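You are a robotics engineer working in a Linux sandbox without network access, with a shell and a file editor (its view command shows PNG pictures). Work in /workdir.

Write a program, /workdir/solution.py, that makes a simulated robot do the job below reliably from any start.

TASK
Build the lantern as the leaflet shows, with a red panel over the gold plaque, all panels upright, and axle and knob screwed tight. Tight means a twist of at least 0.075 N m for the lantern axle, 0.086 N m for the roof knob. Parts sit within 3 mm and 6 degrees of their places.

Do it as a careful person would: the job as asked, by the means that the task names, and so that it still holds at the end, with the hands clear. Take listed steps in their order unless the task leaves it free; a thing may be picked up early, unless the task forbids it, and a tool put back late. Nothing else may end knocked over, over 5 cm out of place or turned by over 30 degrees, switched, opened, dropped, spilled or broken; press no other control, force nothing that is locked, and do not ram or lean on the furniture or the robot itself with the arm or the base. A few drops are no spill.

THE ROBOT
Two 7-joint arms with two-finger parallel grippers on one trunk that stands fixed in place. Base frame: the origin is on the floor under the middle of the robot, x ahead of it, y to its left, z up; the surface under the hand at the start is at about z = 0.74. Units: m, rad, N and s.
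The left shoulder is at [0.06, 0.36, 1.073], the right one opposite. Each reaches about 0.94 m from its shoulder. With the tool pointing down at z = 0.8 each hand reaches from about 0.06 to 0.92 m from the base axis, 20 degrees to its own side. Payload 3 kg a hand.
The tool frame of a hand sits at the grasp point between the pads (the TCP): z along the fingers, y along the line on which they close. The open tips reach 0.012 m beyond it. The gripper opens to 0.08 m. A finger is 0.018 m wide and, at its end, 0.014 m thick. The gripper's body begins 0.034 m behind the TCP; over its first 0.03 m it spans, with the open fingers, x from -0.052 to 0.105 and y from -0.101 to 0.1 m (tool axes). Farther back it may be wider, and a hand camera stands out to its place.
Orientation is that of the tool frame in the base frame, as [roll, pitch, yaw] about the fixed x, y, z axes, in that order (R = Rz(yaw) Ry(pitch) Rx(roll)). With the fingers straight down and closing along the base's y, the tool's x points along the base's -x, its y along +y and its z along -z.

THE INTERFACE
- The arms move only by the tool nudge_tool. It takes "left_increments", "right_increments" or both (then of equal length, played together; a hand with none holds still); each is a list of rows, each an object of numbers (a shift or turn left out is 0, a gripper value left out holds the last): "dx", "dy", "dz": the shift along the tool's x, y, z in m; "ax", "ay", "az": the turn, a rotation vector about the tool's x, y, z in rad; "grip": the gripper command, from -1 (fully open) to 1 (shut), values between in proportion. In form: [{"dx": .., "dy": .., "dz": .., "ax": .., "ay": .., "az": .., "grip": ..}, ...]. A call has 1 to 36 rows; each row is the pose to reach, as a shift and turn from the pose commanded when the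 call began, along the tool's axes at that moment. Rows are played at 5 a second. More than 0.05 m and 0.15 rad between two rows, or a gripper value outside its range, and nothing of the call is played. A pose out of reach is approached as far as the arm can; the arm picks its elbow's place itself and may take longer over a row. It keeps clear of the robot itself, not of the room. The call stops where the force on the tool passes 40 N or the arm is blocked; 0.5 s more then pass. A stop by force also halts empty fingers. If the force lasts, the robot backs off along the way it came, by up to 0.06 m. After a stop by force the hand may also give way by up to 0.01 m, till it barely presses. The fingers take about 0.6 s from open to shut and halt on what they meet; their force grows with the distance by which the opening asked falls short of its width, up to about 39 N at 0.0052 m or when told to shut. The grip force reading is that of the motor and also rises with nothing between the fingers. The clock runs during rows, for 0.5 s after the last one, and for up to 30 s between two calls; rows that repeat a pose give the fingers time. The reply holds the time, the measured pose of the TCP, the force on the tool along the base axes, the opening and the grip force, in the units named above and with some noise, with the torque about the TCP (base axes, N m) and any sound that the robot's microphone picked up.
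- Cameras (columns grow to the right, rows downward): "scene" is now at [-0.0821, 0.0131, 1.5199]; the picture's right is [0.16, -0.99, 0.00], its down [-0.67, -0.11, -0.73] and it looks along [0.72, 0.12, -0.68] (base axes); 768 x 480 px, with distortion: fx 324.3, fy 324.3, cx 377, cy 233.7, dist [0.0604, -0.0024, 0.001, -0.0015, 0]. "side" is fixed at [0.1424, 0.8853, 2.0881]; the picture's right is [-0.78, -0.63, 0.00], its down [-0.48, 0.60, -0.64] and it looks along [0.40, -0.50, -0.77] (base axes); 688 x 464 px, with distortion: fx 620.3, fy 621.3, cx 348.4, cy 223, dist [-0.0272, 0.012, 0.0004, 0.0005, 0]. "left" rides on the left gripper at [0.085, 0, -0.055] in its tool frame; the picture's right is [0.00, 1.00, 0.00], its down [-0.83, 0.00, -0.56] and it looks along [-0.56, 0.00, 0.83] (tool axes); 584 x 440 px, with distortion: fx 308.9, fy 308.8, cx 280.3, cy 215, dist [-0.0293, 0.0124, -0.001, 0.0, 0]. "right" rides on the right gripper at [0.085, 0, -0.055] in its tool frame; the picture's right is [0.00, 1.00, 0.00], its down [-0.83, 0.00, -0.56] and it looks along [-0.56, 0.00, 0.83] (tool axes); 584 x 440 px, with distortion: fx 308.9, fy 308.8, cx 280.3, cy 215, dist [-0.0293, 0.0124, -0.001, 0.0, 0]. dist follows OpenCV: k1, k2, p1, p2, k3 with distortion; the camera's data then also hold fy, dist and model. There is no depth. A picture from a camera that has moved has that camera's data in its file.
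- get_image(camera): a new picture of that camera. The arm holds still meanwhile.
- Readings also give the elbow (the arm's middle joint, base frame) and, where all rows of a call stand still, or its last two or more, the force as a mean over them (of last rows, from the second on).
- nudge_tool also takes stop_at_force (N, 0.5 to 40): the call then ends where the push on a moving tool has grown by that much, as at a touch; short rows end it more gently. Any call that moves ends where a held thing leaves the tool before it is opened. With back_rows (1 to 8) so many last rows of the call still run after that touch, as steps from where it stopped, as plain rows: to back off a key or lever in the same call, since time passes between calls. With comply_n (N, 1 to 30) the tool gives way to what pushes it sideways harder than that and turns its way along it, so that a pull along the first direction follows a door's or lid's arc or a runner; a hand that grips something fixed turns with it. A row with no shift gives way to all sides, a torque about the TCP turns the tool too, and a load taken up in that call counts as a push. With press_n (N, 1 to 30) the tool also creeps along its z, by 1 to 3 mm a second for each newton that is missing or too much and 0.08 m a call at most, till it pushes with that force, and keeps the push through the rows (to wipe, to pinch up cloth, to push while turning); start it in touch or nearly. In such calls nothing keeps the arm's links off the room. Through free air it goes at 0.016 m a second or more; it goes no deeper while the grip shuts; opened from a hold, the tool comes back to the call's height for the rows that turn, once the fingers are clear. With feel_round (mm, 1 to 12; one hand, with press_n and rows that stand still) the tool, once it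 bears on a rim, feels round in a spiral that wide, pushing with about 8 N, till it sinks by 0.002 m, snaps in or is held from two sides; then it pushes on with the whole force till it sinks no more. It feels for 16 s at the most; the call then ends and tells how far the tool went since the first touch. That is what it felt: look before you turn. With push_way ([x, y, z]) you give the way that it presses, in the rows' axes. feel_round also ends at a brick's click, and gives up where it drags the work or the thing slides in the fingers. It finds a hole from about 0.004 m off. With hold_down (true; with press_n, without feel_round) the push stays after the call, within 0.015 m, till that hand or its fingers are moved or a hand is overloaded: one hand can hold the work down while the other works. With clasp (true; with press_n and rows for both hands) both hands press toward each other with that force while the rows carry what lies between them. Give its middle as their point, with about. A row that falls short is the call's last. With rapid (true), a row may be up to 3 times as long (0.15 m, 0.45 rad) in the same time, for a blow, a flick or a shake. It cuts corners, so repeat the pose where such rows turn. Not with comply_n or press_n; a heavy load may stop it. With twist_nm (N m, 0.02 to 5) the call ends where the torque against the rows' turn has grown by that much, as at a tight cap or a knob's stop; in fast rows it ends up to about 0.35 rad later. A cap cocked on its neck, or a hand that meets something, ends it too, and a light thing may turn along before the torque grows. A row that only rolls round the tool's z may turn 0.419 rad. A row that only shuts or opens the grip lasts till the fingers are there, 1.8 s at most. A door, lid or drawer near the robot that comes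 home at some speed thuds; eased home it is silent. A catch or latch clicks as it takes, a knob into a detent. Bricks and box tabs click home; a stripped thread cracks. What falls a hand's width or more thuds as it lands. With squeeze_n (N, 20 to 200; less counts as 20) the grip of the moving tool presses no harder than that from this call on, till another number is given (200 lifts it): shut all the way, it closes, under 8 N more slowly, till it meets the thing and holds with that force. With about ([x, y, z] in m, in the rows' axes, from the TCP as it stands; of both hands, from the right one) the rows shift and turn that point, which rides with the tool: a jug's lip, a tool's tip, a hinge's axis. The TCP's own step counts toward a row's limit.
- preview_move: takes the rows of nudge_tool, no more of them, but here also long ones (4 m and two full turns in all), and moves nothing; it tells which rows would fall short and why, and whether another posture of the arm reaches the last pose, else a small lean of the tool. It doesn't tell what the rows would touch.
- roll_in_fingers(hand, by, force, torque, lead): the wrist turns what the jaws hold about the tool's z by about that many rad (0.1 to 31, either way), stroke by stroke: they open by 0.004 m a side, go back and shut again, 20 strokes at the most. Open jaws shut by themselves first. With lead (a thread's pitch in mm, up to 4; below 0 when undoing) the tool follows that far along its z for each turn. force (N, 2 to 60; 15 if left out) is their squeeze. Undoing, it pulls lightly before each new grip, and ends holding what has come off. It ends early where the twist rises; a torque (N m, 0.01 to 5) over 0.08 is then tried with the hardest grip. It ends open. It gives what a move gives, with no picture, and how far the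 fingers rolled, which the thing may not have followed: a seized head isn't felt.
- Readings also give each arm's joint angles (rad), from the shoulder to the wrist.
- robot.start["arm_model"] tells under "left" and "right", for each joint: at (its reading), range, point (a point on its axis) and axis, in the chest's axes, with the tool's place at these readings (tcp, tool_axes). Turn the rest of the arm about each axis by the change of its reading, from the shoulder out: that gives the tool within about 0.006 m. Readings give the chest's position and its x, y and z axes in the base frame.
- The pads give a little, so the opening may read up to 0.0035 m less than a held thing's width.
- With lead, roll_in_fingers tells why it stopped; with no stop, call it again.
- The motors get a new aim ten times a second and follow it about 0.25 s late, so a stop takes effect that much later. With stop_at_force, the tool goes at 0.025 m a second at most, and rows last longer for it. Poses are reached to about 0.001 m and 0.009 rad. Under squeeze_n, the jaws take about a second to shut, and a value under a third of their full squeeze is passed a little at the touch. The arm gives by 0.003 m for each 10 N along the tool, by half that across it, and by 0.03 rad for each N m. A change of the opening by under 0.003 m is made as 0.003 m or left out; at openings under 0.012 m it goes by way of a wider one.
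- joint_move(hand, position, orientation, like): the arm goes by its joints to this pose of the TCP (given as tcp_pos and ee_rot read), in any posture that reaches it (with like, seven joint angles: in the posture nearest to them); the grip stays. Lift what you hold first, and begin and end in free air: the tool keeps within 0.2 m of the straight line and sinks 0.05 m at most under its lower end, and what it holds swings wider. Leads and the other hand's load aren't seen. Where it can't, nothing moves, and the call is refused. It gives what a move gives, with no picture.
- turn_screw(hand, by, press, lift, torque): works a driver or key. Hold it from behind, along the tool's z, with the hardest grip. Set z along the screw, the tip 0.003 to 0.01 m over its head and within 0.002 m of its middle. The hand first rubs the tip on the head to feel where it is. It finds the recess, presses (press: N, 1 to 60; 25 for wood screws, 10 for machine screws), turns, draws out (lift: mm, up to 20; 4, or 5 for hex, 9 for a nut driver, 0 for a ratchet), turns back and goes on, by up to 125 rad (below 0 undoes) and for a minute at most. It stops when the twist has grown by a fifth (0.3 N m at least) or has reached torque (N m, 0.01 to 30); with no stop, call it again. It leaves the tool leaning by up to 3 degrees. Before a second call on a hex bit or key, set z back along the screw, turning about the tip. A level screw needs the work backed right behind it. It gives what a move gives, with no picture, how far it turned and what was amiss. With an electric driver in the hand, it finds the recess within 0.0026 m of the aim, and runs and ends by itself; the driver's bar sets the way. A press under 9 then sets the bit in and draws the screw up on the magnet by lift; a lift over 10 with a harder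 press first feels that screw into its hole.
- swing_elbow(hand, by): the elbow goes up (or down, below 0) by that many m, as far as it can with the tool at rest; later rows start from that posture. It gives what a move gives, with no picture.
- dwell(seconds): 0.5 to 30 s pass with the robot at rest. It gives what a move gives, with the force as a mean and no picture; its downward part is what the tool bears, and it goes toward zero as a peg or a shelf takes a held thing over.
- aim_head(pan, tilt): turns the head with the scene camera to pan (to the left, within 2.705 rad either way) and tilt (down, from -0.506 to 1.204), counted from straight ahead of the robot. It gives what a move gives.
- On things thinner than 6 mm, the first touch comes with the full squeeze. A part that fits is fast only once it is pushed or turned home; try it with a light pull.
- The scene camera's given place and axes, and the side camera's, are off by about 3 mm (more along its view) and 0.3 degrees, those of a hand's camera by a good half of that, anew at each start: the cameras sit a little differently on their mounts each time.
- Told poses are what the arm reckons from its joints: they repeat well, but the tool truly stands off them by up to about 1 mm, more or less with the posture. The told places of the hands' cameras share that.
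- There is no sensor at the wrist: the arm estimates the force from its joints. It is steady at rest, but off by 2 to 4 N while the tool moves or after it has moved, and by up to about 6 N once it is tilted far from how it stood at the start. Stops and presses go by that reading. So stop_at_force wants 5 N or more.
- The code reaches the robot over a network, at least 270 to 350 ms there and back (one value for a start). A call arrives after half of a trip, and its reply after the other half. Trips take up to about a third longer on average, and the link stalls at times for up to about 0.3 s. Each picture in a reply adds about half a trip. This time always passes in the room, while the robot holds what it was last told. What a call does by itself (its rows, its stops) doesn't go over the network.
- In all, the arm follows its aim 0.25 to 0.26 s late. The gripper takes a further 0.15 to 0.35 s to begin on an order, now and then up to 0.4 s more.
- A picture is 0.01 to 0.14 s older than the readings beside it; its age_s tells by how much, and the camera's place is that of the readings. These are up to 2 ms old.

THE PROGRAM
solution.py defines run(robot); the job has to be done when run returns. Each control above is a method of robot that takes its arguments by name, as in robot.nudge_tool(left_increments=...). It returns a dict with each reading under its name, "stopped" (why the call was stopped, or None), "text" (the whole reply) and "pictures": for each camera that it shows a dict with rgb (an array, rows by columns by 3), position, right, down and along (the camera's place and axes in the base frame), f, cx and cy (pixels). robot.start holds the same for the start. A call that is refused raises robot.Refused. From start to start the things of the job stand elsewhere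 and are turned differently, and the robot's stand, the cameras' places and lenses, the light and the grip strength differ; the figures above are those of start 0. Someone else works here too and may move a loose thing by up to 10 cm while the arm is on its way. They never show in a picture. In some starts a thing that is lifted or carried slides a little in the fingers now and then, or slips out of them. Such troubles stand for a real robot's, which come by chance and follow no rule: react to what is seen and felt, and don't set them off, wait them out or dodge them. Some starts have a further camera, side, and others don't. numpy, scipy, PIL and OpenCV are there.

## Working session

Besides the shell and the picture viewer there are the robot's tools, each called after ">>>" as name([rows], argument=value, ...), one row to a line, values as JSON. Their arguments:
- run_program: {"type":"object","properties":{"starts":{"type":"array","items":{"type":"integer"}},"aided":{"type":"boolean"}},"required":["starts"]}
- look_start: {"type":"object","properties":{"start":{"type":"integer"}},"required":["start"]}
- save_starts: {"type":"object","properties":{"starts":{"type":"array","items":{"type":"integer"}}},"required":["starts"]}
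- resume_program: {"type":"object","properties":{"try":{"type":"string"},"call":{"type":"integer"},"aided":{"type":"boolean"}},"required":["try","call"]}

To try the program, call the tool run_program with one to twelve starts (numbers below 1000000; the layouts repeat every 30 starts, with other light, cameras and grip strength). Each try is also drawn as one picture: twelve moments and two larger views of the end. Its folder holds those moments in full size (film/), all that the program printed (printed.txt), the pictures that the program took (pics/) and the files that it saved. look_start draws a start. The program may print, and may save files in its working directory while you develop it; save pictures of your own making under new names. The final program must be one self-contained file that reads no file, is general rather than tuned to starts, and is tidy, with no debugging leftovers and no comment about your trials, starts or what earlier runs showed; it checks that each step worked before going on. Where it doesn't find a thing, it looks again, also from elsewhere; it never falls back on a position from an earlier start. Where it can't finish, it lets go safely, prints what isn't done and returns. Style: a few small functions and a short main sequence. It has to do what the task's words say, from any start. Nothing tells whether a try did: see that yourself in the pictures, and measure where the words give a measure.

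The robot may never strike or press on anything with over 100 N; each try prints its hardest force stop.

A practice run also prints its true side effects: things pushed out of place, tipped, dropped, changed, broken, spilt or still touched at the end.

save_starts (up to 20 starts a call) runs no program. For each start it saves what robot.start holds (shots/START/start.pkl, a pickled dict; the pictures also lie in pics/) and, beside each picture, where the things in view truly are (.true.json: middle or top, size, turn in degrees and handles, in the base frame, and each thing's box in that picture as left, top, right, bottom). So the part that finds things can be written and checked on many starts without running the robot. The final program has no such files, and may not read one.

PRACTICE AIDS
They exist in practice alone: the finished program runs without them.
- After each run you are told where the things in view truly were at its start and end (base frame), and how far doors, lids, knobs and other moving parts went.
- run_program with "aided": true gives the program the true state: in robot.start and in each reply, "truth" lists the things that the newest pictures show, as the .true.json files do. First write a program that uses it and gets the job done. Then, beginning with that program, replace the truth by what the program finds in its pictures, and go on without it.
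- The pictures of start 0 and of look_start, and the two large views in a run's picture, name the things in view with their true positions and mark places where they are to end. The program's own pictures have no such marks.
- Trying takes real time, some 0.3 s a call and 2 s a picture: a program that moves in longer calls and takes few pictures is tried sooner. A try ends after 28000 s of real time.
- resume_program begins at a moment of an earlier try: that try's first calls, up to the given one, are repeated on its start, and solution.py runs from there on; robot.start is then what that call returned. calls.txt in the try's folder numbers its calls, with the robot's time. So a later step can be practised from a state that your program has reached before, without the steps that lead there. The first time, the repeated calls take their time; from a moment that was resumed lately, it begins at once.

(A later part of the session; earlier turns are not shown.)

```bash
cd /workdir && cat src/f_hand.py src/g_scene.py
```

```text
# ---------------------------------------------------------------- a hand

def finger(opening, side):
    corners = ((0.009, 0, 0.012), (0.009, 0.014, 0.012), (0.011, 0, -0.036), (0.011, 0.028, -0.036))
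    return np.array([(s * x, side * (opening / 2 + y), z) for s in (1, -1) for x, y, z in corners])


BALL = np.vstack([ring(np.sin(a), -np.cos(a), 1 + int(20 * np.sin(a))) for a in np.linspace(0, 1.8, 7)])
GRIPPER = np.vstack([lattice(np.linspace(-0.02, 0.02, 4), np.linspace(-0.1, 0.1, 16), [-0.036]),
                     lattice((-0.03, 0.03), np.linspace(-0.1, 0.1, 14), (-0.055, -0.08, -0.11)),
                     lattice((-0.052, -0.04), (-0.016, 0, 0.016), (-0.046, -0.066, -0.086)),
                     [(x, y, z) for y in (-0.0125, 0, 0.0125) for x, z in
                      ((0.09, -0.052), (0.107, -0.072), (0.073, -0.063), (0.058, -0.075), (0.043, -0.085))]])


class Hand:
    def __init__(self, robot, name):
        self.robot, self.name, self.side = robot, name, 1 if name == "left" else -1
        self.shoulder = np.array([0.06, 0.36 * self.side, 1.073])
        self.aside = Pose((0.42, 0.5 * self.side, 1.12), down(0))
        self.held = self.hold = self.grip = None  # the part in the fingers, its pose in the tool frame, the grip on it
        self.read(robot.start)
        self.aim, self.failed_aims = self.pose, []
        view = View(robot.start["pictures"][name])
        self.mount = self.pose.inverse() @ view.camera
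        pads, _ = best_fit([view], pads_shape, self.pose, [0.003] * 3 + [0] * 3, self.pose)
        self.camera_error = (self.pose.p - pads.p) @ view.camera.R

    def read(self, reply):
        self.pose = Pose(reply[self.name + "_tcp_pos"], Rotation.from_euler("xyz", reply[self.name + "_ee_rot"]).as_matrix())
        self.opening = reply[self.name + "_opening"]
        self.angles = list(reply[self.name + "_joint angles"])
        return reply

    def look(self):
        picture = self.robot.get_image(camera=self.name)["pictures"][self.name]
        self.pose = View(picture).camera @ self.mount.inverse()
        return View(picture, self.camera_error)

    @property
    def bodies(self):
        """The fingers, the gripper's body and the camera, in the tool frame."""
        return [finger(self.opening, 1), finger(self.opening, -1),
                box(0.025, 0.1, -0.036, -0.15), box(0.052, 0.04, -0.046, -0.2), box(0.054, 0.014, -0.05, -0.09) + 0.054 * X]

    def hiding(self):
        """The bodies that ride in front of the hand's camera."""
        return [self.pose @ body for body in self.bodies[:2] + ([self.hold @ b for b in self.held.bodies] if self.held else [])]

    def twist(self, tool, near=None):
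        """How far the wrist is turned at this pose of the tool."""
        near = -self.side * PI / 4 if near is None else near
        return near + wrap(bearing(tool.R[:, 1]) - PI / 2 - bearing(tool.p - self.shoulder) - near)

    def joints(self, tool):
        """The places of the last two joints."""
        last = tool @ (0, 0, -0.207)
        outward = np.cross(np.cross(tool.R[:, 2], last - self.shoulder), tool.R[:, 2])
        return last, last - 0.088 * unit(outward)

    def stretch(self, tool):
        return norm(self.joints(tool)[1] - self.shoulder)

    def bend(self, tool):
        """The sine of the wrist's bend toward the robot; it bends only a little the other way."""
        line = self.joints(tool)[1] - self.shoulder
        upper, fore, length = 0.3266, 0.3928, norm(line)
        pitch = np.arccos(line[2] / length) + np.arccos(min((length ** 2 + fore ** 2 - upper ** 2) / (2 * length * fore), 1)) + 0.212
        return tool.R[:, 2] @ (np.cos(pitch) * heading(bearing(line)) - np.sin(pitch) * Z)

    def wrist(self, tool):
        """Points on the underside of the wrist."""
        last, before = self.joints(tool)
        forearm = before + 0.09 * unit(self.shoulder + 0.3 * Z - before)
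        balls = (tool @ (0, 0, -0.14), 0.05), (last, 0.062), (before, 0.068), (forearm, 0.068)
        return np.vstack([middle + radius * BALL for middle, radius in balls])

    def body(self, tool, opening):
        """Points on the underside of the gripper and the wrist."""
        fingers = np.vstack([finger(opening, side) for side in (1, -1)])
        fingers = np.vstack([fingers, (fingers + np.roll(fingers, 2, 0))[2::4] / 2, (fingers[1::4] + fingers[3::4]) / 2])
        return np.vstack([tool @ fingers, tool @ GRIPPER, self.wrist(tool)])

    def failure(self, what):
        """Notes that the last aim was a bad one."""
        self.failed_aims.append(self.aim)
        return Trouble(f"the {self.name} hand {what}")

    def nudge(self, rows, **options):
        reply = self.read(self.robot.nudge_tool(**{self.name + "_increments": rows}, **options))
        stopped = reply["stopped"] or ""
        if self.held and (self.opening < self.grip.width / 2 or "left the tool" in stopped):
            raise Trouble(f"the {self.held.name} has slipped out of the fingers")
        if stopped and not ("press_n" in options or "stop_at_force" in options and "changed by" in stopped):
            raise self.failure(stopped)
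        return stopped

    def move(self, *poses, opening=None, pace=0.045, **options):
        """Goes through these poses of the tool; tells why it stopped short, if it did."""
        poses, grip = list(poses), {} if opening is None else {"grip": float(1 - min(opening, 0.08) / 0.04)}
        self.aim = poses[-1]
        for _ in range(6):
            rows, last = [], self.pose
            while poses and len(rows) < 35:
                count = int(max(norm(poses[0].p - last.p) / pace, norm(rotvec(last.R.T @ poses[0].R)) / 0.135)) + 1
                last = between(last, poses[0], 1 / count)
                step = self.pose.inverse() @ last
                rows.append(dict(zip(("dx", "dy", "dz", "ax", "ay", "az"), np.r_[step.p, rotvec(step.R)].tolist()), **grip))
                if count == 1:
                    poses.pop(0)
                if norm(rotvec(step.R)) > 2.9:
                    break
            stopped = self.nudge(rows, **options)
            if stopped or not poses:
                return stopped
        raise self.failure("doesn't get on")

    def touch(self, goal, force=6):
        """Creeps toward goal; tells if it met something."""
        return self.move(goal, pace=0.0013, stop_at_force=force)

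    def way_to(self, goal, count, detour=0.0):
        """Poses from here to goal, with the wrist turning within its range; detour bends the way to one side."""
        swing = (self.twist(goal) + bearing(goal.p - self.shoulder)
                 - self.twist(self.pose, self.side * self.angles[6]) - bearing(self.pose.p - self.shoulder))
        way, first, last = goal.p - self.pose.p, tilt(self.pose.R), tilt(goal.R)
        return [Pose(self.pose.p + part * way + np.sin(PI * part) * detour * np.cross(Z, way),
                     turn(first + part * (last - first)) @ turn(part * swing * Z) @ turn(-first) @ self.pose.R)
                for part in np.linspace(0, 1, count)]

    def is_at(self, goal):
        return norm(self.pose.p - goal.p) < 0.015 and norm(rotvec(self.pose.R.T @ goal.R)) < 0.1

    def swing_over(self, goal):
        """Rises to free air and goes by the joints to an easy posture over goal."""
        start, end = (self.within_reach(Pose(at(pose.p, max(pose.p[2], FREE_AIR)), pose.R)) for pose in (self.pose, goal))
        self.move(start)
        easy = [-self.side * bearing(goal.p - self.shoulder), 0, 0, 1.8, 0, 1.1, self.side * self.twist(goal)]
        with suppress(self.robot.Refused):
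            self.read(self.robot.joint_move(hand=self.name, position=end.p.tolist(), like=[float(angle) for angle in easy],
                                            orientation=Rotation.from_matrix(end.R).as_euler("xyz").tolist()))

    def follow(self, way, goal, cramp=2.2, **options):
        """Rises to the way, follows it and goes down to goal; an arm that sticks or winds up beyond cramp is unwound."""
        way = [self.within_reach(pose) for pose in way]
        clear = [self.pose.shifted(0.025 * Z)] if way[0].p[2] > self.pose.p[2] + 0.03 else []
        self.move(*clear, *way, goal, **options)
        if not self.is_at(goal) or max(map(abs, self.angles[0:5:2])) > cramp:
            self.swing_over(goal)
            self.move(way[-1], way[-1], goal, **options)
        if not self.is_at(goal):
            raise self.failure(f"doesn't reach {goal.p.round(2)}")

    def travel(self, goal, height, **options):
        self.follow([Pose(at(pose.p, max(height, pose.p[2])), pose.R) for pose in self.way_to(goal, 4)], goal, **options)

    def go_aside(self):
        self.travel(self.aside, self.aside.p[2], cramp=1)

    def within_reach(self, tool):
        while self.stretch(tool) > 0.714:
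            tool = tool.shifted(0.002 * unit(at(self.shoulder - tool.p, 0)))
        return tool

    def settle(self, tool, slack, point=(0, 0, 0)):
        """Brings a point of the tool frame to just where this pose puts it."""
        for part in (1, 0.7, 0.7):
            if norm((self.pose @ point - tool @ point) * (1, 1, 0.3)) > slack or norm(rotvec(self.pose.R.T @ tool.R)) > 0.015:
                self.move(between(self.pose, tool, part))

    def open(self, opening):
        self.held = None
        self.nudge([{"grip": float(1 - min(opening, 0.08) / 0.04)}])

    def shut(self, force=200):
        self.nudge([{"grip": 1.0}], squeeze_n=force)

    def carrying(self, pose):
        """The pose of the tool that has the held part at this pose."""
        return pose @ self.hold.inverse()


# ---------------------------------------------------------------- the things on the table

def cylinder(radius, low, high, sides=12):
    return np.vstack([ring(radius, low, sides), ring(radius, high, sides)])


def across(width, heights, yaws=CIRCLE, out=0.0):
    """Grips across a part, best deep and at the first height; the camera is toward its foot or, in low grips, its top."""
    return [Grip(at(-(out + back) * heading(yaw), z), down(yaw + PI * up, PI * (up - 0.5)), width, 400 * back + 20 * (heights[0] - z) + 2 * up)
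            for z in heights for up in {False, z < 0.03} for yaw in yaws for back in (0, 0.003, 0.006, 0.0095)]


class Thing:
    """shape gives its edges and bodies its bulk; a part is gripped across width, at grip over its foot."""

    def __init__(self, name, colour, shape, bodies, width=0, grip=0, yaws=ROUND, leans=(0,), **more):
        self.name, self.colour, self.shape, self.bodies, self.width = name, colour, shape, bodies, width
        self.grips = [Grip((0, 0, grip + 0.003 * bool(lean)), down(yaw, lean), width) for lean in leans for yaw in yaws]
        self.points = np.vstack([np.linspace(body[:, None], body[::2], 7).reshape(-1, 3) for body in bodies])
        self.height = self.points[:, 2].max()
        self.middle, self.top = self.height / 2 * Z, [self.height * Z]
        self.pose = self.slot = self.seat = None  # in the room, in its rack, and on the base once it is there
        self.play = 0.003, 0.003, 0.05  # how far it may lean and turn where it stands
        self.squeeze, self.threaded, self.fallen = 200, False, False
        self.spin = 0.02  # how far it may turn as the fingers shut
        self.slack = 0.005  # from how far above its place it finds its own way down
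        self.rock = 0.004  # how far it may tilt on the lantern
        self.spots = []  # where its colour shows when a rack or the base bears it
        self.lying_grips = []
        self.rolls = [0]  # the turns about its axis that show other edges in the same outline
        self.top_mark = None  # tells how well pictures bear out which end is its top
        vars(self).update(more)

    def rise_over(self, seat):
        """How much higher its main body reaches than it would on this seat."""
        return (self.pose @ self.bodies[0])[:, 2].max() - (seat @ self.bodies[0])[:, 2].max()


def all_things():
    knob_grips = [Grip((-0.004, 0, 0.013), down(yaw, level + lean), 0.025)
                  for yaw, level in ((PI, PI / 2), (0, -PI / 2)) for lean in (0, -0.4, 0.4, 0.7)]
    things = [
        Thing("base", "wood", base_shape, [cylinder(0.112, 0, 0.022, 6)]),
        Thing("block", "tan", block_shape, [box(0.056, 0.134, 0, 0.02)]),
        Thing("comb", "tan", comb_shape, [box(0.1, 0.069, 0, 0.024)]),
        Thing("leaflet", "white", None, [box(0.03, 0.21, 0, z) + z / 2 * X for z in (0.06, 0.14, 0.22, 0.32)]),
        Thing("roof", "red", roof_shape, [cylinder(0.112, 0, 0.02, 6), cylinder(0.08, 0, 0.035, 6), cylinder(0.015, 0, 0.055)],
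              0.029, 0.049, leans=(0, 0.35, 0.55, 0.72), top=ring(0.065, 0.024, 6, PI / 6), spin=0.12, slack=0.012, rock=0.02,
              spots=LOOKS["roof"][0][0][1]),
        Thing("drum", "teal", drum_shape, [cylinder(0.029, 0, 0.073)], 0.055, 0.06, leans=(0, 0.4), squeeze=20,
              lying_grips=across(0.055, [0.02]), top_mark=vanes_mark),
        Thing("lamp", "white", lamp_shape, [cylinder(0.027, 0, 0.022)], 0.054, 0.0145, leans=(0, 0.4), squeeze=20),
        Thing("knob", "gold", knob_shape, [KNOB_BODY], 0.025, 0.016, threaded=True, lying_grips=knob_grips),
        Thing("axle", "steel", axle_shape, [cylinder(0.007, 0, 0.041), cylinder(0.004, 0, 0.1875)], 0.0075, 0.168,
              slot=("block", AXLE_SLOT), threaded=True, slack=0.007, lying_grips=across(0.0135, (0.031, 0.02)))]
    post_grips = across(0.0235, (0.07, 0.05, 0.028, 0.015))
    things += [Thing(f"post {k + 1}", "wood", post_shape, [cylinder(0.012, 0, 0.139)], 0.0235, 0.127, SIXTHS + PI / 6,
                     slot=("block", slot), lying_grips=post_grips, rolls=SIXTHS / 3, spots=lattice([0], [0], (0.062, 0.118)))
               for k, slot in enumerate(POST_SLOTS)]
    panel_grips = across(0.075, (0.06, 0.04, 0.02), (PI / 2, -PI / 2)) + across(0.005, (0.06, 0.04, 0.02), (0, PI), 0.026)
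    for name, colour, slots, contrast in (("red", "red", RED_SLOTS, -REDDER), ("yellow", "gold", YELLOW_SLOTS, -GOLDEN)):
        things += [Thing(f"{name} panel {k + 1}", colour, partial(panel_shape, contrast=contrast), [box(0.0375, 0.0025, 0, 0.123)],
                         0.005, 0.113, (0, PI), slot=("comb", slot), play=(0.035, 0.003, 0.05), lying_grips=panel_grips,
                         top_mark=partial(plain_mark, colour), spots=lattice((-0.03, 0, 0.03), [0], (0.062, 0.118)))
                   for k, slot in enumerate(slots)]
    return {thing.name: thing for thing in things}


def cells(points):
    """Rows and columns of the grid under these points."""
    index = np.clip(((points[:, :2] - GRID[0, 0, :2]) / CELL).round().astype(int), 0, np.array(GRID.shape[:2]) - 1)
    return index[:, 0], index[:, 1]


def relief(things):
    """How high these things stand over each cell of the grid."""
    heights = np.zeros(GRID.shape[:2], np.float32)
    for points in sorted((thing.pose @ body for thing in things for body in thing.bodies), key=lambda p: p[:, 2].max()):
        cv2.fillConvexPoly(heights, cv2.convexHull(np.c_[cells(points)[::-1]].astype(np.int32)), points[:, 2].max())
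    return heights


def distance_to(mask):
    return CELL * cv2.distanceTransform((~mask).astype(np.uint8), cv2.DIST_L2, 5)


class Room:
    """Tells how awkward poses of a hand are among some things."""

    def __init__(self, things):
        self.heights = relief(things)
        self.grown = [(n * CELL, cv2.dilate(self.heights, cv2.getStructuringElement(cv2.MORPH_ELLIPSE, (2 * n + 1,) * 2))) for n in (1, 2, 3, 5, 8)]

    def cost(self, hand, tool, opening):
        stretch, twist = hand.stretch(tool), abs(hand.twist(tool) + hand.side * PI / 4)
        if not 0.3 < stretch < 0.7165 or twist + 0.7 * norm(tool.R[:2, 2]) > 2.6 or (bend := hand.bend(tool)) < -0.42:
            return np.inf
        points, wrist = hand.body(tool, opening), hand.wrist(tool)
        under = cells(points)
        if (points[:, 2] < np.maximum(self.grown[0][1][under], TABLE - 0.001)).any() or (wrist[:, 2] < self.grown[2][1][cells(wrist)]).any():
            return np.inf
        close = np.array([(points[:, 2] < heights[under] + margin).sum() for margin, heights in self.grown])
        failures = sum(norm((aim.p - tool.p)[:2]) < 0.03 and (aim.R * tool.R).sum() > 2.9 for aim in hand.failed_aims)
        return (np.sqrt(close) @ (0, 1, 0.5, 0.2, 0.06) + 60 * max(stretch - 0.68, 0) + 3 * max(twist - 2.2, 0) + 4 * failures
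                + 4 * max(-bend, 0) + 0.25 * abs(hand.twist(tool)) + 1.5 * norm(tool.R[:2, 2]) + 4 * max(-hand.side * tool.p[1], 0))

    def raised(self, hand, way):
        """The way, raised so that the hand and what it holds pass over everything."""
        load = hand.hold @ hand.held.points
        points = [np.vstack([hand.body(tool, hand.opening), tool @ load]) for tool in way]
        need = np.array([tool.p[2] + (np.maximum(self.grown[3][1][cells(p)], TABLE) + 0.03 - p[:, 2]).max() for tool, p in zip(way, points)])
        steps = np.arange(len(way))
        heights = (np.maximum(need, [tool.p[2] for tool in way]) - 0.016 * (abs(steps[:, None] - steps) - 1).clip(0)).max(1)
        return [Pose(at(tool.p, z), tool.R) for tool, z in zip(way, heights)]


class Scene:
    """The robot's hands and what it knows of the table."""

    def __init__(self, robot):
        self.robot, self.things = robot, all_things()
        self.hands = [Hand(robot, name) for name in ("left", "right")]
        self.base = self.things["base"]
        self.table_edge = self.bare = None  # for each cell: how far inside the table's edge it is, whether it shows bare
        self.plaque_known = False
        self.busy = None  # the part that was last reached for
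        self.rechecked = False  # whether the table was looked over anew for this try of a step

    def others(self, *things):
        return [thing for thing in self.things.values() if thing.pose and thing not in things and not self.holder(thing)]

    def holder(self, part):
        return next((hand for hand in self.hands if hand.held is part), None)

    def parts(self, kind):
        return [thing for thing in self.things.values() if kind in thing.name]

    def riders(self, thing):
        """The parts that a rack or the base bears, each with its pose on it."""
        if thing is self.base:
            return [(part, part.seat) for part in self.things.values() if part.seat]
        return [(part, Pose(part.slot[1])) for part in self.things.values() if part.slot and part.slot[0] == thing.name]

    def nearest_hand(self, part):
        return min(self.hands, key=lambda hand: norm(hand.pose.p - part.pose.p))

    def put(self, thing, pose):
        """Notes where a thing stands, and with it the parts that it bears."""
        thing.pose = pose
        for part, place in self.riders(thing):
            part.pose = pose @ place

    def travel(self, hand, goal, opening=None):
        """Sends the other hand aside and takes this one to goal, above all that stands on the table."""
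        for other in self.hands:
            if other is not hand and not other.held and norm(other.pose.p - other.aside.p) > 0.05:
                other.go_aside()
        self.cross(hand, goal, opening)

    def cross(self, hand, goal, opening=None):
        if hand.held:
            return self.carry(hand, goal)
        near = distance_to_way(hand.pose.p, goal.p) < 0.17
        hand.travel(goal, max(relief(self.others(self.things["leaflet"]))[near].max(), TABLE + 0.1) + 0.045, opening=opening)

    def carry(self, hand, goal):
        """Carries the held part to goal at an easy pace, over the table and no higher than things need."""
        def risk(way):
            places = np.array([pose.p for pose in way])
            return places[:, 2].mean() + 0.1 * norm(np.diff(places, axis=0)).sum() + 3 * (0.08 - self.table_edge[cells(places)]).clip(0).mean()
        room, count = Room(self.others()), 4 + int(norm(goal.p - hand.pose.p) / 0.016)
        way = min((room.raised(hand, hand.way_to(goal, count, detour)) for detour in (0, -0.15, 0.15, -0.3, 0.3)), key=risk)
        hand.follow(2 * way[:1] + way + way[-1:], goal, pace=0.022)  # repeated poses keep the corners square

    def plan(self, part, places, grips):
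        """The best hand, grip and place for taking a part to one of these places."""
        room, best = Room(self.others(part)), (np.inf,)
        for hand in self.hands:
            picks = [(room.cost(hand, part.pose @ grip, grip.opening) + grip.cost, grip) for grip in grips]
            for cost, grip in sorted(picks, key=lambda pick: pick[0]):
                for place in places if cost < best[0] else ():
                    swing = abs(hand.twist(place @ grip) - hand.twist(part.pose @ grip))
                    total = cost + room.cost(hand, place @ grip, grip.opening) + 0.15 * swing
                    best = min(best, (total, hand, grip, place), key=lambda option: option[0])
        if best[0] == np.inf:
            raise OutOfReach(f"no hand gets at the {part.name}")
        return best[1:]


def distance_to_way(first, last):
    """For each cell, how far it is from the straight way between two points."""
    way, offset = (last - first)[:2], GRID[..., :2] - first[:2]
    return norm(offset - np.clip(offset @ way / (way @ way + 1e-9), 0, 1)[..., None] * way)
```

```bash
cd /workdir && cat src/h_look.py
```

```text
# ---------------------------------------------------------------- looking

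LYING = turn(PI / 2 * Y)
LEAST_SHARE = 0.35  # of its edges, for a part to count as found
LOOKOUTS = ((0.66, 0.28), (0.66, -0.2)), ((0.6, 0.5), (0.64, -0.05)), ((0.64, 0.05), (0.6, -0.5))


def fit_standing(views, shape, play, pose, reach):
    """Fits a thing that rests on something, within about reach of this pose."""
    return best_fit(views, shape, pose, (reach, reach, 0.0008, *play), standing(pose.p, pose.yaw))


def fit_knob(views, knob, middle):
    """The knob, standing or lying any way round this point."""
    poses = [standing(at(middle, TABLE))] + [Pose(at(middle - 0.014 * heading(a), TABLE + 0.0122), turn(a * Z) @ LYING) for a in ROUND]
    tries = [fit(views, knob.shape, pose, (0.004, 0.004, 0, 0, 0, 0.15), Pose(at(middle, TABLE))) for pose in poses]
    return max(tries, key=lambda result: result[1])


def near(point, reach):
    return norm(GRID[..., :2] - point[:2]) < reach


def find(scene, chart, thing, allowed):
    """Searches the chart for a thing with the parts that show on it, and notes its place."""
    probes, yaws, least = LOOKS[thing.name]
    shape, riders = thing.shape, ([(part, place) for part, place in scene.riders(thing) if part.name == "roof"]
                                  or [(part, place) for part, place in scene.riders(thing) if len(part.spots) and not part.fallen])
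    if riders:
        probes = [(colour, points, weight / 2) for colour, points, weight in probes]
        probes += [(part.colour, place @ part.spots, 0.5 / len(riders)) for part, place in riders]
    if thing is scene.base and thing.pose:
        yaws = thing.pose.yaw + np.arange(-6, 6) * PI / 36
    if thing is scene.base and riders:
        shape = group((shape, Pose((0, 0, 0))), *[(part.shape, place) for part, place in riders])
        allowed, least = allowed & near(thing.pose.p, 0.15), 0.45
    pose, score = chart.search(probes, yaws, allowed)
    close = [view for view in chart.views if view.camera.p[2] < 1.35]
    if thing.name == "knob":
        pose, share = fit_knob(close, thing, pose.p)
    elif shape:
        pose, share = fit_standing(close, shape, thing.play, pose, 0.005)
        if thing.pose and (again := fit_standing(close, shape, thing.play, thing.pose, 0.003))[1] > max(share - 0.1, 0.3):
            pose, share = again
        pose = standing(at(pose.p, TABLE), pose.yaw)
    found = score > least or shape and share > 0.45 and score > 0.6 * least
    if found:
        scene.put(thing, pose)
    return found


def find_plaque(scene, chart):
    """Turns the base's frame so that the plaque lies between its sockets 0 and 1."""
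    spots = lattice((0.098, 0.0995), np.linspace(-0.018, 0.018, 7), [0.0195])
    gold = [chart.share("gold", (scene.base.pose @ standing((0, 0, 0), a + PI / 6) @ spots)[None]).mean() for a in SIXTHS]
    if max(gold) > 0.25 + sorted(gold)[-2]:
        scene.put(scene.base, scene.base.pose @ standing((0, 0, 0), SIXTHS[np.argmax(gold)]))
        scene.plaque_known = True


def find_table(scene, chart):
    shows, say = chart.look_up("table", GRID + TABLE * Z)
    scene.bare = (shows * (say > 0)).max(0) > 0.5
    inner = distance_to(chart.share("table", GRID + TABLE * Z) < 0.5) > 0.014
    _, patches, sizes, _ = cv2.connectedComponentsWithStats(inner.astype(np.uint8))
    largest = (patches == 1 + sizes[1:, cv2.CC_STAT_AREA].argmax()).astype(np.uint8)
    top = cv2.fillConvexPoly(largest, cv2.convexHull(cv2.findNonZero(largest)), 1)
    scene.table_edge = distance_to(top == 0) + 0.01 * top


def survey(scene, all_round=False):
    """Finds all that stands on the table; for what it misses it looks again from elsewhere. Gives the hands' views."""
    views = []
    for spots in LOOKOUTS:
        for hand, spot in sorted(zip(scene.hands, spots), key=lambda move: abs(move[0].pose.p[1]) - abs(move[1][1])):
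            scene.cross(hand, hand.within_reach(Pose((*spot, 1.12), down(0, 0.35))), None if hand.held else 0.08)
        views += [hand.look().without(*hand.hiding()) for hand in scene.hands]
        if all_round and spots != LOOKOUTS[-1]:
            continue
        chart = Map(views + [View(scene.robot.get_image(camera="scene")["pictures"]["scene"])])
        find_table(scene, chart)
        missing, found = [], []
        for thing in map(scene.things.get, LOOKS):
            if thing.seat or thing.fallen or scene.holder(thing):
                continue
            if thing.name == "drum":
                chart.hide([part.pose @ body for bearer in found for part, _ in scene.riders(bearer) for body in part.bodies])
            needed = thing.width or thing is scene.base or any(not part.fallen for part, _ in scene.riders(thing))
            if not find(scene, chart, thing, (scene.table_edge > 0) & (relief(found) == 0)) and needed:
                missing.append(thing.name)
            elif thing.pose:
                found.append(thing)
        if "base" not in missing and not any(part.seat for part in scene.parts("post")):
            find_plaque(scene, chart)
        if not missing and scene.plaque_known:
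            return views
    raise Trouble("can't find the " + " or the ".join(missing or ["plaque"]))


def clear_view(scene, hand, thing):
    """A new view, less the hand and the tall things that stand before this one."""
    view = hand.look()

    def distance(other):
        return norm((other.pose.p - view.camera.p)[:2])
    before = [other for other in scene.others(thing) if other.width and other.height > 0.05 and distance(other) < distance(thing) - 0.01]
    fingers = [other.pose @ body for other in scene.hands if other.held is thing for body in other.bodies[:2]]
    return view.without(*hand.hiding(), *fingers, *[other.pose @ body for other in before for body in other.bodies])


def see(scene, hand, part, reach):
    """Finds a part close to where it is thought to be."""
    views = [clear_view(scene, hand, part)]
    close, wide = (fit_standing(views, part.shape, part.play, part.pose, k * reach) for k in (1, 3))
    pose, share = wide if wide[1] > close[1] + 0.15 else close
    if share < 0.3:
        raise Trouble(f"the {part.name} isn't seen where it was")
    part.pose = pose


def see_held(hand, view):
    """Finds how the held part sits in the fingers now."""
    part, pose = hand.held, hand.pose @ hand.hold
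    out = unit(np.cross(hand.pose.R[:, 1], pose.R[:, 2]))
    frame = Pose(hand.pose.p, np.c_[out, np.cross(pose.R[:, 2], out), pose.R[:, 2]])
    close = best_fit([view], part.shape, pose, (0.001, 0.0004, 0.0015, 0.004, 0.01, part.spin), frame)
    wide = best_fit([view], part.shape, pose, (0.002, 0.0004, 0.007, 0.004, 0.025, 2 * part.spin), frame)
    pose, share = wide if wide[1] > close[1] + 0.08 else close
    if share < 0.25:
        raise Trouble(f"the {part.name} isn't seen in the fingers")
    hand.hold = hand.pose.inverse() @ pose


def see_lantern(scene, views, marks, point):
    """Finds the base by these marks; its pose is noted so that this point of it comes out right."""
    base = scene.base
    pose, share = best_fit(views, marks, base.pose, (0.003, 0.003, 0.0005, 0.002, 0.002, 0.025))
    if share < (0.15 if scene.rechecked else 0.25):
        raise Trouble("the lantern isn't seen where it was")
    scene.put(base, standing(at(pose @ point - turn(pose.yaw * Z) @ point, TABLE), pose.yaw))


def look_over(scene, thing, stands, count=1):
    """Views of a thing from above and from different sides; stands are the camera's distances and leans, the best first."""
    room, views = Room(scene.others()), []
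    options = [(room.cost(hand, tool, 0.08) + 2 * rank, hand, yaw, tool)
               for rank, (distance, lean) in enumerate(stands) for hand in scene.hands for yaw in ROUND
               for tool in [Pose(thing.pose @ thing.middle, down(yaw, lean)) @ Pose(-(hand.mount @ (distance * Z)))]]
    options = sorted((option for option in options if option[0] < np.inf), key=lambda option: option[0])
    if not options:
        raise OutOfReach(f"no hand gets over the {thing.name}")
    while options and len(views) < count:
        _, hand, yaw, tool = min(options, key=lambda option: option[0] + 2 * bool(views and option[1] is not hand))
        scene.travel(hand, tool, 0.08)
        views.append(hand.look().without(*hand.hiding()))
        options = [option for option in options if abs(wrap(option[2] - yaw)) > 1.4]
    return views


def clues_to(scene, view, part):
    """For each pixel: 1 where the part's colour shows unexplained, below 0 where it doesn't show, 0 where it may be hidden."""
    def beside(things, pixels=7):
        return cv2.erode(view.without(*[thing.pose @ body for thing in things for body in thing.bodies]).free, np.ones((pixels, pixels)))
    others = scene.others(part)
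    alike = [thing for thing in others if thing.width or part.colour == thing.colour]
    on_table = 1 - view.without(GRID[scene.table_edge > 0] + TABLE * Z).free
    unexplained = beside(alike) * beside([thing for thing in others if not thing.shape], 45) * on_table
    in_sight = beside([thing for thing in others if thing.height > 0.05])
    return np.where(blotches(view, part.colour), unexplained, -in_sight * (0.3 if part.colour == "steel" else 1))


def at_rest(part, pose):
    """The pose, set square on the table if it is nearly so."""
    up = unit(pose.R[2] * (abs(pose.R[2]) > 0.2))
    square = Pose(pose @ part.middle, turn(np.cross(pose.R @ up, Z)) @ pose.R) @ Pose(-part.middle)
    height = (square @ part.points)[:, 2].min() - TABLE
    return square.shifted(-height * Z) if height < 0.004 else pose


def rests(part, middle):
    """The ways in which a stubby part, whose outline tells little, may stand or lie at this point."""
    turns = [np.eye(3)] + [turn(a * Z) @ LYING for a in CIRCLE[:36:2]] if part.height < 0.1 else []
    return [at_rest(part, Pose(at(middle, TABLE), R) @ Pose(-part.middle)) for R in turns]


def fit_any_way(scene, views, part, poses, flips=(0, PI)):
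    """Fits a part near one of these poses, with either end up and any way round; gives its pose and the share."""
    chart, spread = Map(views), (0.003, 0.003, 0.003, 0.04, 0.04, 0.15 if len(part.rolls) > 1 else 0.04)
    twins = [other.pose @ other.middle for other in scene.others(part) if other.colour == part.colour]

    def closely(pose):
        pose, share = best_fit(views, part.shape, pose, spread, pose @ Pose(part.middle))
        return pose, share * all(norm(pose @ part.middle - twin) > 0.012 for twin in twins)

    def merit(result):
        return result[1] + 0.05 * result[0].R[2, 2] + (0.5 * part.top_mark(chart, result[0]) if part.top_mark and result[1] else 0)
    ways = [pose @ Pose(part.middle, turn(flip * Y) @ turn(roll * Z)) @ Pose(-part.middle)
            for pose in poses for flip in flips for roll in part.rolls]
    pose, _ = max(map(closely, ways), key=merit)
    return closely(closely(pose)[0])


def far_guess(scene, views, part):
    """Where a part lies, roughly, by these far views."""
    clues = [clues_to(scene, view, part) for view in views]
    votes = sum(sample(clue.clip(0), view.project(GRID + (TABLE + 0.02) * Z)) for view, clue in zip(views, clues))
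    votes = cv2.blur(votes, (3, 3)) * (scene.table_edge > 0)
    return hunt(views, clues, part, GRID[votes >= 0.4 * votes.max()])


def locate(scene, part, far_views):
    """Finds a part however it has fallen: roughly in the far views or where it was last, then closely from above."""
    guesses, best, part.fallen = [part.pose], (part.pose, LEAST_SHARE), True
    if far_views:
        guesses.insert(int(bool(part.seat or part.slot)), far_guess(scene, far_views, part))
    for part.pose in guesses:
        with suppress(OutOfReach):
            views = look_over(scene, part, ((0.22, 0.2), (0.3, 0.2), (0.25, -0.25), (0.35, -0.25)), 3)
            outline_at = hunt(views, [clues_to(scene, view, part) for view in views], part, (part.pose @ part.middle)[None])
            result = fit_any_way(scene, views, part, [outline_at, part.pose] + rests(part, outline_at @ part.middle))
            best = max(best, result, key=lambda option: option[1])
        if best[1] > 0.5:
            break
    part.pose = best[0]
    if best[1] == LEAST_SHARE:
        raise Trouble(f"the {part.name} can't be found")
    part.pose, part.slot, part.play = at_rest(part, part.pose), None, (0.01, 0.01, 0.05)
    if part.name == "knob":  # its grips count on its x axis pointing down
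        part.pose = part.pose @ standing((0, 0, 0), bearing(-part.pose.R[2]))


def height_over_seat(scene, views, part, doubt=0.0):
    """How far above its seat a part is seen, or None; away from the seat it has to match better by doubt."""
    seat, spread = scene.base.pose @ part.seat, (0.001 * len(views), 0.001 * len(views), 0.003, part.rock, part.rock, 0.02)
    shape, least = (panel_top_shape, 0.42) if "panel" in part.name else (part.shape, 0.25)
    tries = [best_fit(views, shape, seat.shifted(z * Z), spread) for z in (0, 0.008, 0.016, 0.025, 0.034)]
    pose, share = max(tries, key=lambda result: result[1] - doubt * (result[0].p[2] > seat.p[2] + 0.004))
    part.pose = pose if share > least else seat
    return part.rise_over(seat) if share > least else None


def views_round(scene, hand, part):
    """Two views of a part on the lantern from above: with the hand as it is turned, and a quarter turn on."""
    top = at(part.pose.p, max(part.pose.p[2] + part.height + 0.025, TABLE + AXLE_TOP + 0.025))
    yaw, views = bearing(hand.pose.R[:, 1]) - PI / 2, []
    for quarter in (0, np.copysign(PI / 2, hand.twist(Pose(top, down(yaw))) + hand.side * PI / 4)):
        scene.travel(hand, hand.within_reach(Pose(top, down(yaw - quarter))), 0.05)
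        views.append(clear_view(scene, hand, part))
    return views
```

```bash
cd /workdir && cat src/i_handle.py
```

```text
# ---------------------------------------------------------------- handling

def take(scene, part, hand, grip):
    """Grips a part; it is seen from above and again between the fingers."""
    scene.busy = part
    rise = (part.pose @ np.vstack(part.bodies))[:, 2].max() + 0.045 - (part.pose @ grip).p[2]
    scene.travel(hand, (part.pose @ grip).shifted(rise * Z), grip.opening)
    see(scene, hand, part, 0.004)
    hand.move((part.pose @ grip).shifted((rise - 0.015) * Z), part.pose @ grip, stop_at_force=10)
    if norm(hand.pose.p - part.pose @ grip.p) > 0.004:
        raise hand.failure(f"met something on its way to the {part.name}")
    with suppress(Trouble):
        see(scene, hand, part, 0.002)
    hand.settle(Pose(at(part.pose @ grip.p, hand.pose.p[2]), part.pose.R @ grip.R), 0.0013)
    offset = hand.pose.inverse() @ (part.pose @ grip.p)
    hand.shut(part.squeeze if grip.width < 0.07 else 20)
    if abs(hand.opening - grip.width) > 0.004:
        raise hand.failure(f"missed the {part.name}")
    hand.held, hand.grip, hand.hold, part.slot = part, grip, grip.inverse().shifted(offset * (1, 0, 1)), None


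def let_go(hand):
    part = hand.held
    part.pose, part.fallen = hand.pose @ hand.hold, False
    hand.open(hand.grip.opening - 0.002)
    hand.move(hand.within_reach(hand.pose.shifted(0.07 * Z)))


def set_down(scene, hand, place):
    scene.travel(hand, hand.carrying(place.shifted(0.02 * Z)))
    with suppress(Trouble):
        see_held(hand, hand.look())
    hand.touch(hand.carrying(place.shifted(-0.001 * Z)))
    let_go(hand)


def free_spots(scene, part, allowed=True):
    """For each hand, a few bare spots of the table with room around them."""
    gap, spots = distance_to(relief(scene.others(part)) > 0), []
    radius = norm((part.pose @ part.points - part.pose @ part.middle)[:, :2]).max()
    crowding = (5 * (0.11 - gap).clip(0) + 60 * (radius + 0.025 - gap).clip(0) + 30 * (0.03 - distance_to(~scene.bare)).clip(0)
                + 4 * (0.13 - scene.table_edge).clip(0) + norm(GRID[..., :2] - part.pose.p[:2]))
    for hand in scene.hands:
        reach = norm(GRID[..., :2] - hand.shoulder[:2])
        cost = np.where(allowed & (gap > radius + 0.01) & (scene.table_edge > 0.055) & (reach < 0.77), crowding + 3 * (reach - 0.66).clip(0), np.inf)
        for _ in range(6):
            if cost.min() < np.inf:
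                spots.append(GRID.reshape(-1, 3)[cost.argmin()] + TABLE * Z)
                cost[near(spots[-1], 0.08)] = np.inf
    if not spots:
        raise OutOfReach(f"there is no room for the {part.name}")
    return spots


def same_way_up(part, spots):
    rest = at_rest(part, Pose(TABLE * Z, part.pose.R) @ Pose(-part.middle))
    return [standing(at(spot, 0), a) @ rest for spot in spots for a in ROUND[::2]]


def easiest(scene, hand, places):
    """The place to which a hand best takes what it holds."""
    room = Room(scene.others())

    def cost(place):
        tool = hand.carrying(place)
        return room.cost(hand, tool, hand.grip.opening) + 0.15 * abs(hand.twist(tool) - hand.twist(hand.pose))
    place = min(places, key=cost)
    if cost(place) == np.inf:
        raise OutOfReach(f"the {hand.name} hand can't take the {hand.held.name} to its place")
    return place


def lay_down(scene, hand):
    """Puts what a hand holds, if anything, on a free spot of the table."""
    if part := hand.held:
        if hand.grip in part.lying_grips and not is_lying(part):
            part.pose = Pose(hand.pose.p, down(0)) @ hand.hold
        set_down(scene, hand, easiest(scene, hand, same_way_up(part, free_spots(scene, part))))


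def is_lying(part):
    return part.pose.R[2, 2] < 0.7


def grips_on(part):
    return part.lying_grips if is_lying(part) else part.grips


def shift(scene, part, hand, grip, place):
    take(scene, part, hand, grip)
    set_down(scene, hand, place)


def drag(scene, thing, points, way):
    """Draws a thing this way over the table, with the shut fingertips on one of these points of its top."""
    room = Room(scene.others(thing))

    def cost(hand, tool):
        poses = [tool.shifted(part * way) for part in (0, 0.25, 0.5, 0.75, 1)]
        return 0.6 * sum(room.cost(hand, pose, 0) for pose in poses) + 3 * abs(hand.twist(poses[0]) - hand.twist(poses[-1]))
    options = [(hand, Pose(point + (0.012 * np.cos(lean) + 0.009 * abs(np.sin(lean))) * Z, down(yaw, lean)))
               for point in points for hand in scene.hands for yaw in ROUND for lean in (0, 0.3, -0.3, 0.55, 0.8)]
    hand, touch = min(options, key=lambda option: cost(*option))
    if cost(hand, touch) == np.inf:
        raise OutOfReach(f"no hand gets at the {thing.name}")
    scene.travel(hand, touch.shifted(0.015 * Z), 0)
    if not hand.touch(touch.shifted(-0.012 * Z)):
        raise hand.failure(f"missed the {thing.name}")
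    pressed = Pose(at(touch.p, hand.pose.p[2] - (0.002 if thing.width else 0.004)), touch.R)
    ramp = [between(hand.pose, pressed, part) for part in (0.25, 0.5, 0.75, 1)]
    hand.move(*ramp, pressed.shifted(way), pressed.shifted(way + 0.008 * Z), pressed.shifted(way + 0.035 * Z), pace=0.014)
    scene.put(thing, thing.pose.shifted(way))


def draw_free(scene, part):
    """Draws a part a short way, to where the fingers get round it."""
    room, points = Room(scene.others(part)), part.pose @ part.points
    grips = [grip for grip in grips_on(part) if (part.pose @ grip).R[2, 2] < -0.9]
    rise = (part.points.max(0) / abs(part.pose.R[2]).clip(0.001))[:2].min()
    back = [part.pose @ (k * part.middle) + rise * Z for k in (1, 0.6, 1.4, 0.3, 1.7)] if is_lying(part) else part.pose @ part.top

    def blocked(way):
        under = cells(points + way)
        return np.mean((room.heights[under] > points[:, 2] + 0.002) | (scene.table_edge[under] == 0))

    def handy(way):
        return any(room.cost(hand, (part.pose @ grip).shifted(way + 0.001 * Z), grip.opening + 0.016) < 15 for hand in scene.hands for grip in grips)
    gap, ways = distance_to(room.heights > 0).clip(0, 0.05), [length * heading(a) for length in (0.03, 0.05, 0.08, 0.11, 0.15, 0.2) for a in ROUND]
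    for way in sorted(ways, key=lambda way: norm(way) - 1.5 * gap[cells(points + way)].mean()):
        if max(blocked(k * way) for k in np.linspace(0.1, 1, 10)) <= blocked(0 * Z) + 0.01 and handy(way):
            with suppress(OutOfReach):
                drag(scene, part, back, way)
                return locate(scene, part, [])
    raise OutOfReach(f"no hand gets at the {part.name}")


def hand_over(scene, giver):
    """Holds a part that is gripped across upright before the robot, where the other hand takes it by its top."""
    part, taker = giver.held, next(hand for hand in scene.hands if hand is not giver)
    lean = giver.grip.R[2, 0] * PI / 2
    offer = Pose((0.6, 0.08 * giver.side, 0.98), down(giver.side * lean, lean))
    back = Pose(-0.08 * Z)
    scene.travel(giver, Room(scene.others()).raised(giver, [offer, offer @ back])[0])
    part.pose, room = giver.pose @ giver.hold, Room([giver])

    def best_grip():
        return min(part.grips, key=lambda grip: room.cost(taker, part.pose @ grip, grip.opening))
    scene.travel(taker, (part.pose @ best_grip()).shifted(0.06 * Z), best_grip().opening)
    part.pose, _ = fit_any_way(scene, [clear_view(scene, taker, part)], part, [part.pose], flips=[0])
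    take(scene, part, taker, best_grip())
    giver.open(giver.grip.opening)
    giver.move(giver.pose @ back)
    scene.carry(taker, taker.pose.shifted(-0.08 * giver.side * Y))


def plan_pick(scene, part, places=None):
    """The hand, grip and place for a part; one that no hand gets at is drawn free first, unless that would topple it."""
    for drags_left in (3, 2, 1, 0):
        try:
            return scene.plan(part, places or [part.pose], grips_on(part))
        except OutOfReach:
            if not drags_left or part.height > 0.1 and not is_lying(part):
                raise
            draw_free(scene, part)


def move_aside(scene, part, allowed):
    shift(scene, part, *plan_pick(scene, part, same_way_up(part, free_spots(scene, part, allowed))))


def take_for(scene, part, places):
    """Gets a part by its top into a hand that can take it to one of these places; gives the hand and that place."""
    if not scene.holder(part):
        take(scene, part, *plan_pick(scene, part, None if is_lying(part) else places)[:2])
    if scene.holder(part).grip not in part.grips:
        hand_over(scene, scene.holder(part))
    return scene.holder(part), easiest(scene, scene.holder(part), places)


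def over(scene, hand, seat, z):
    """The pose of the tool that has the held part's foot this high over a seat on the base."""
    return hand.carrying(scene.base.pose @ Pose(at(seat.p, z), seat.R))


def line_up(scene, hand, seat, entry, hover, marks):
    """Brings the held part from hover to just above entry, where it meets the lantern."""
    for _ in range(3):
        view = hand.look()
        see_held(hand, view)
        if marks:
            see_lantern(scene, [view.without(*hand.hiding())], marks, at(seat.p, entry))
        if norm((over(scene, hand, seat, entry + hover).p - hand.pose.p)[:2]) < 0.004:
            break
        hand.move(over(scene, hand, seat, entry + hover))
    tool = over(scene, hand, seat, entry + 0.004)
    hand.settle(tool, 0.0007, hand.hold.p)
    if norm((hand.pose @ hand.hold.p - tool @ hand.hold.p)[:2]) > 0.0025:
        raise hand.failure(f"doesn't get the {hand.held.name} over its place")


def lower(hand, depth):
    """Lowers the held part till its foot is this high over the table, and tells if it got there.

    Where it catches it feels for the way in, but not with a panel, which would pivot and lever at the posts.
    """
    def left_to_go():
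        return (hand.pose @ hand.hold).p[2] - TABLE - depth
    stuck_above = np.inf
    while left_to_go() > hand.held.slack:
        hand.move(hand.pose.shifted(-(left_to_go() + 0.001) * Z), pace=0.0035, stop_at_force=8)
        if left_to_go() > stuck_above and "panel" not in hand.held.name:
            hand.nudge([{}], press_n=10, feel_round=4, push_way=(-Z @ hand.pose.R).tolist())
        if left_to_go() > stuck_above:
            return False
        stuck_above = max(left_to_go() - 0.004, hand.held.slack)
    return True


def insert(scene, hand, seat, marks, entry, hover, depth):
    """Lines the held part up and lowers it; where it doesn't go in, it is lifted and tried anew, then a little to each side."""
    scene.travel(hand, over(scene, hand, seat, entry + hover))
    for aside in (0 * Z, 0 * Z, *ring(0.0014, 0, 3, PI / 6)):
        line_up(scene, hand, seat @ Pose(aside), entry, hover, marks)
        if lower(hand, depth):
            return
        hand.move(hand.pose.shifted((TABLE + entry + hover - (hand.pose @ hand.hold).p[2]) * Z), pace=0.01)
    raise Trouble(f"the {hand.held.name} doesn't go in")


def check_seated(scene, hand, part):
    height = None if "panel" in part.name else height_over_seat(scene, [clear_view(scene, hand, part)], part, 0.1)
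    if height is None or abs(height) > 0.005:
        height = height_over_seat(scene, views_round(scene, hand, part), part, 0.1)
    if height is None or abs(height) > 0.005:
        raise Trouble(f"the {part.name} isn't seen in its place")


def mount(scene, part, seats, marks, entry, hover, depth):
    """Brings a part to one of its seats: lined up by the marks at hover over entry, and let go at depth."""
    if part.seat:
        return
    hand, place = take_for(scene, part, [scene.base.pose @ Pose(at(seat.p, depth), seat.R) for seat in seats])
    seat = min(seats, key=lambda seat: abs(wrap((scene.base.pose @ seat).yaw - place.yaw)))
    insert(scene, hand, seat, marks, entry, hover, depth)
    let_go(hand)
    part.seat, part.pose = seat, scene.base.pose @ seat
    if not part.threaded:
        check_seated(scene, hand, part)


def roll(scene, hand, part, by):
    """Turns a part on its thread with the hardest grip; tells how far the fingers went and if the twist ended it."""
    tool = Pose(part.pose @ part.grips[0].p, down(bearing(part.pose.p - hand.shoulder) - hand.side * PI / 4))
    hand.travel(Pose(at(tool.p, hand.pose.p[2]), tool.R), 0, opening=part.width + 0.016)
    if hand.move(tool, stop_at_force=10):
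        raise hand.failure(f"met something on its way to the {part.name}")
    try:
        reply = hand.read(scene.robot.roll_in_fingers(hand=hand.name, by=by, force=60, torque=0.2, lead=1000 * LEAD))
    except scene.robot.Refused:
        hand.read(scene.robot.dwell(seconds=1))
        return 0, False
    return reply["fingers rolled"], "twist" in (reply["stopped"] or "")


def screw(scene, part):
    """Rolls a part down its thread till, on its seat, it takes the full twist or the hardest grip turns it no deeper."""
    hand, heights, rolled, firm, stalls = scene.nearest_hand(part), [], 0, False, 0
    while stalls < 3 and len(heights) < 10:
        heights.append(height_over_seat(scene, views_round(scene, hand, part), part))
        if heights[-1] is None:
            raise Trouble(f"the {part.name} isn't seen on its thread")
        if len(heights) > 2 and (firm or heights[-2] - heights[-1] < LEAD * (rolled / (2 * PI) - 1)):
            if max(heights[-2:]) < 0.0025:
                return
            stalls += 1
        rolled, firm = roll(scene, hand, part, 16 if heights[-1] > 0.001 else 11)
    raise Trouble(f"the {part.name} doesn't get tight")
```

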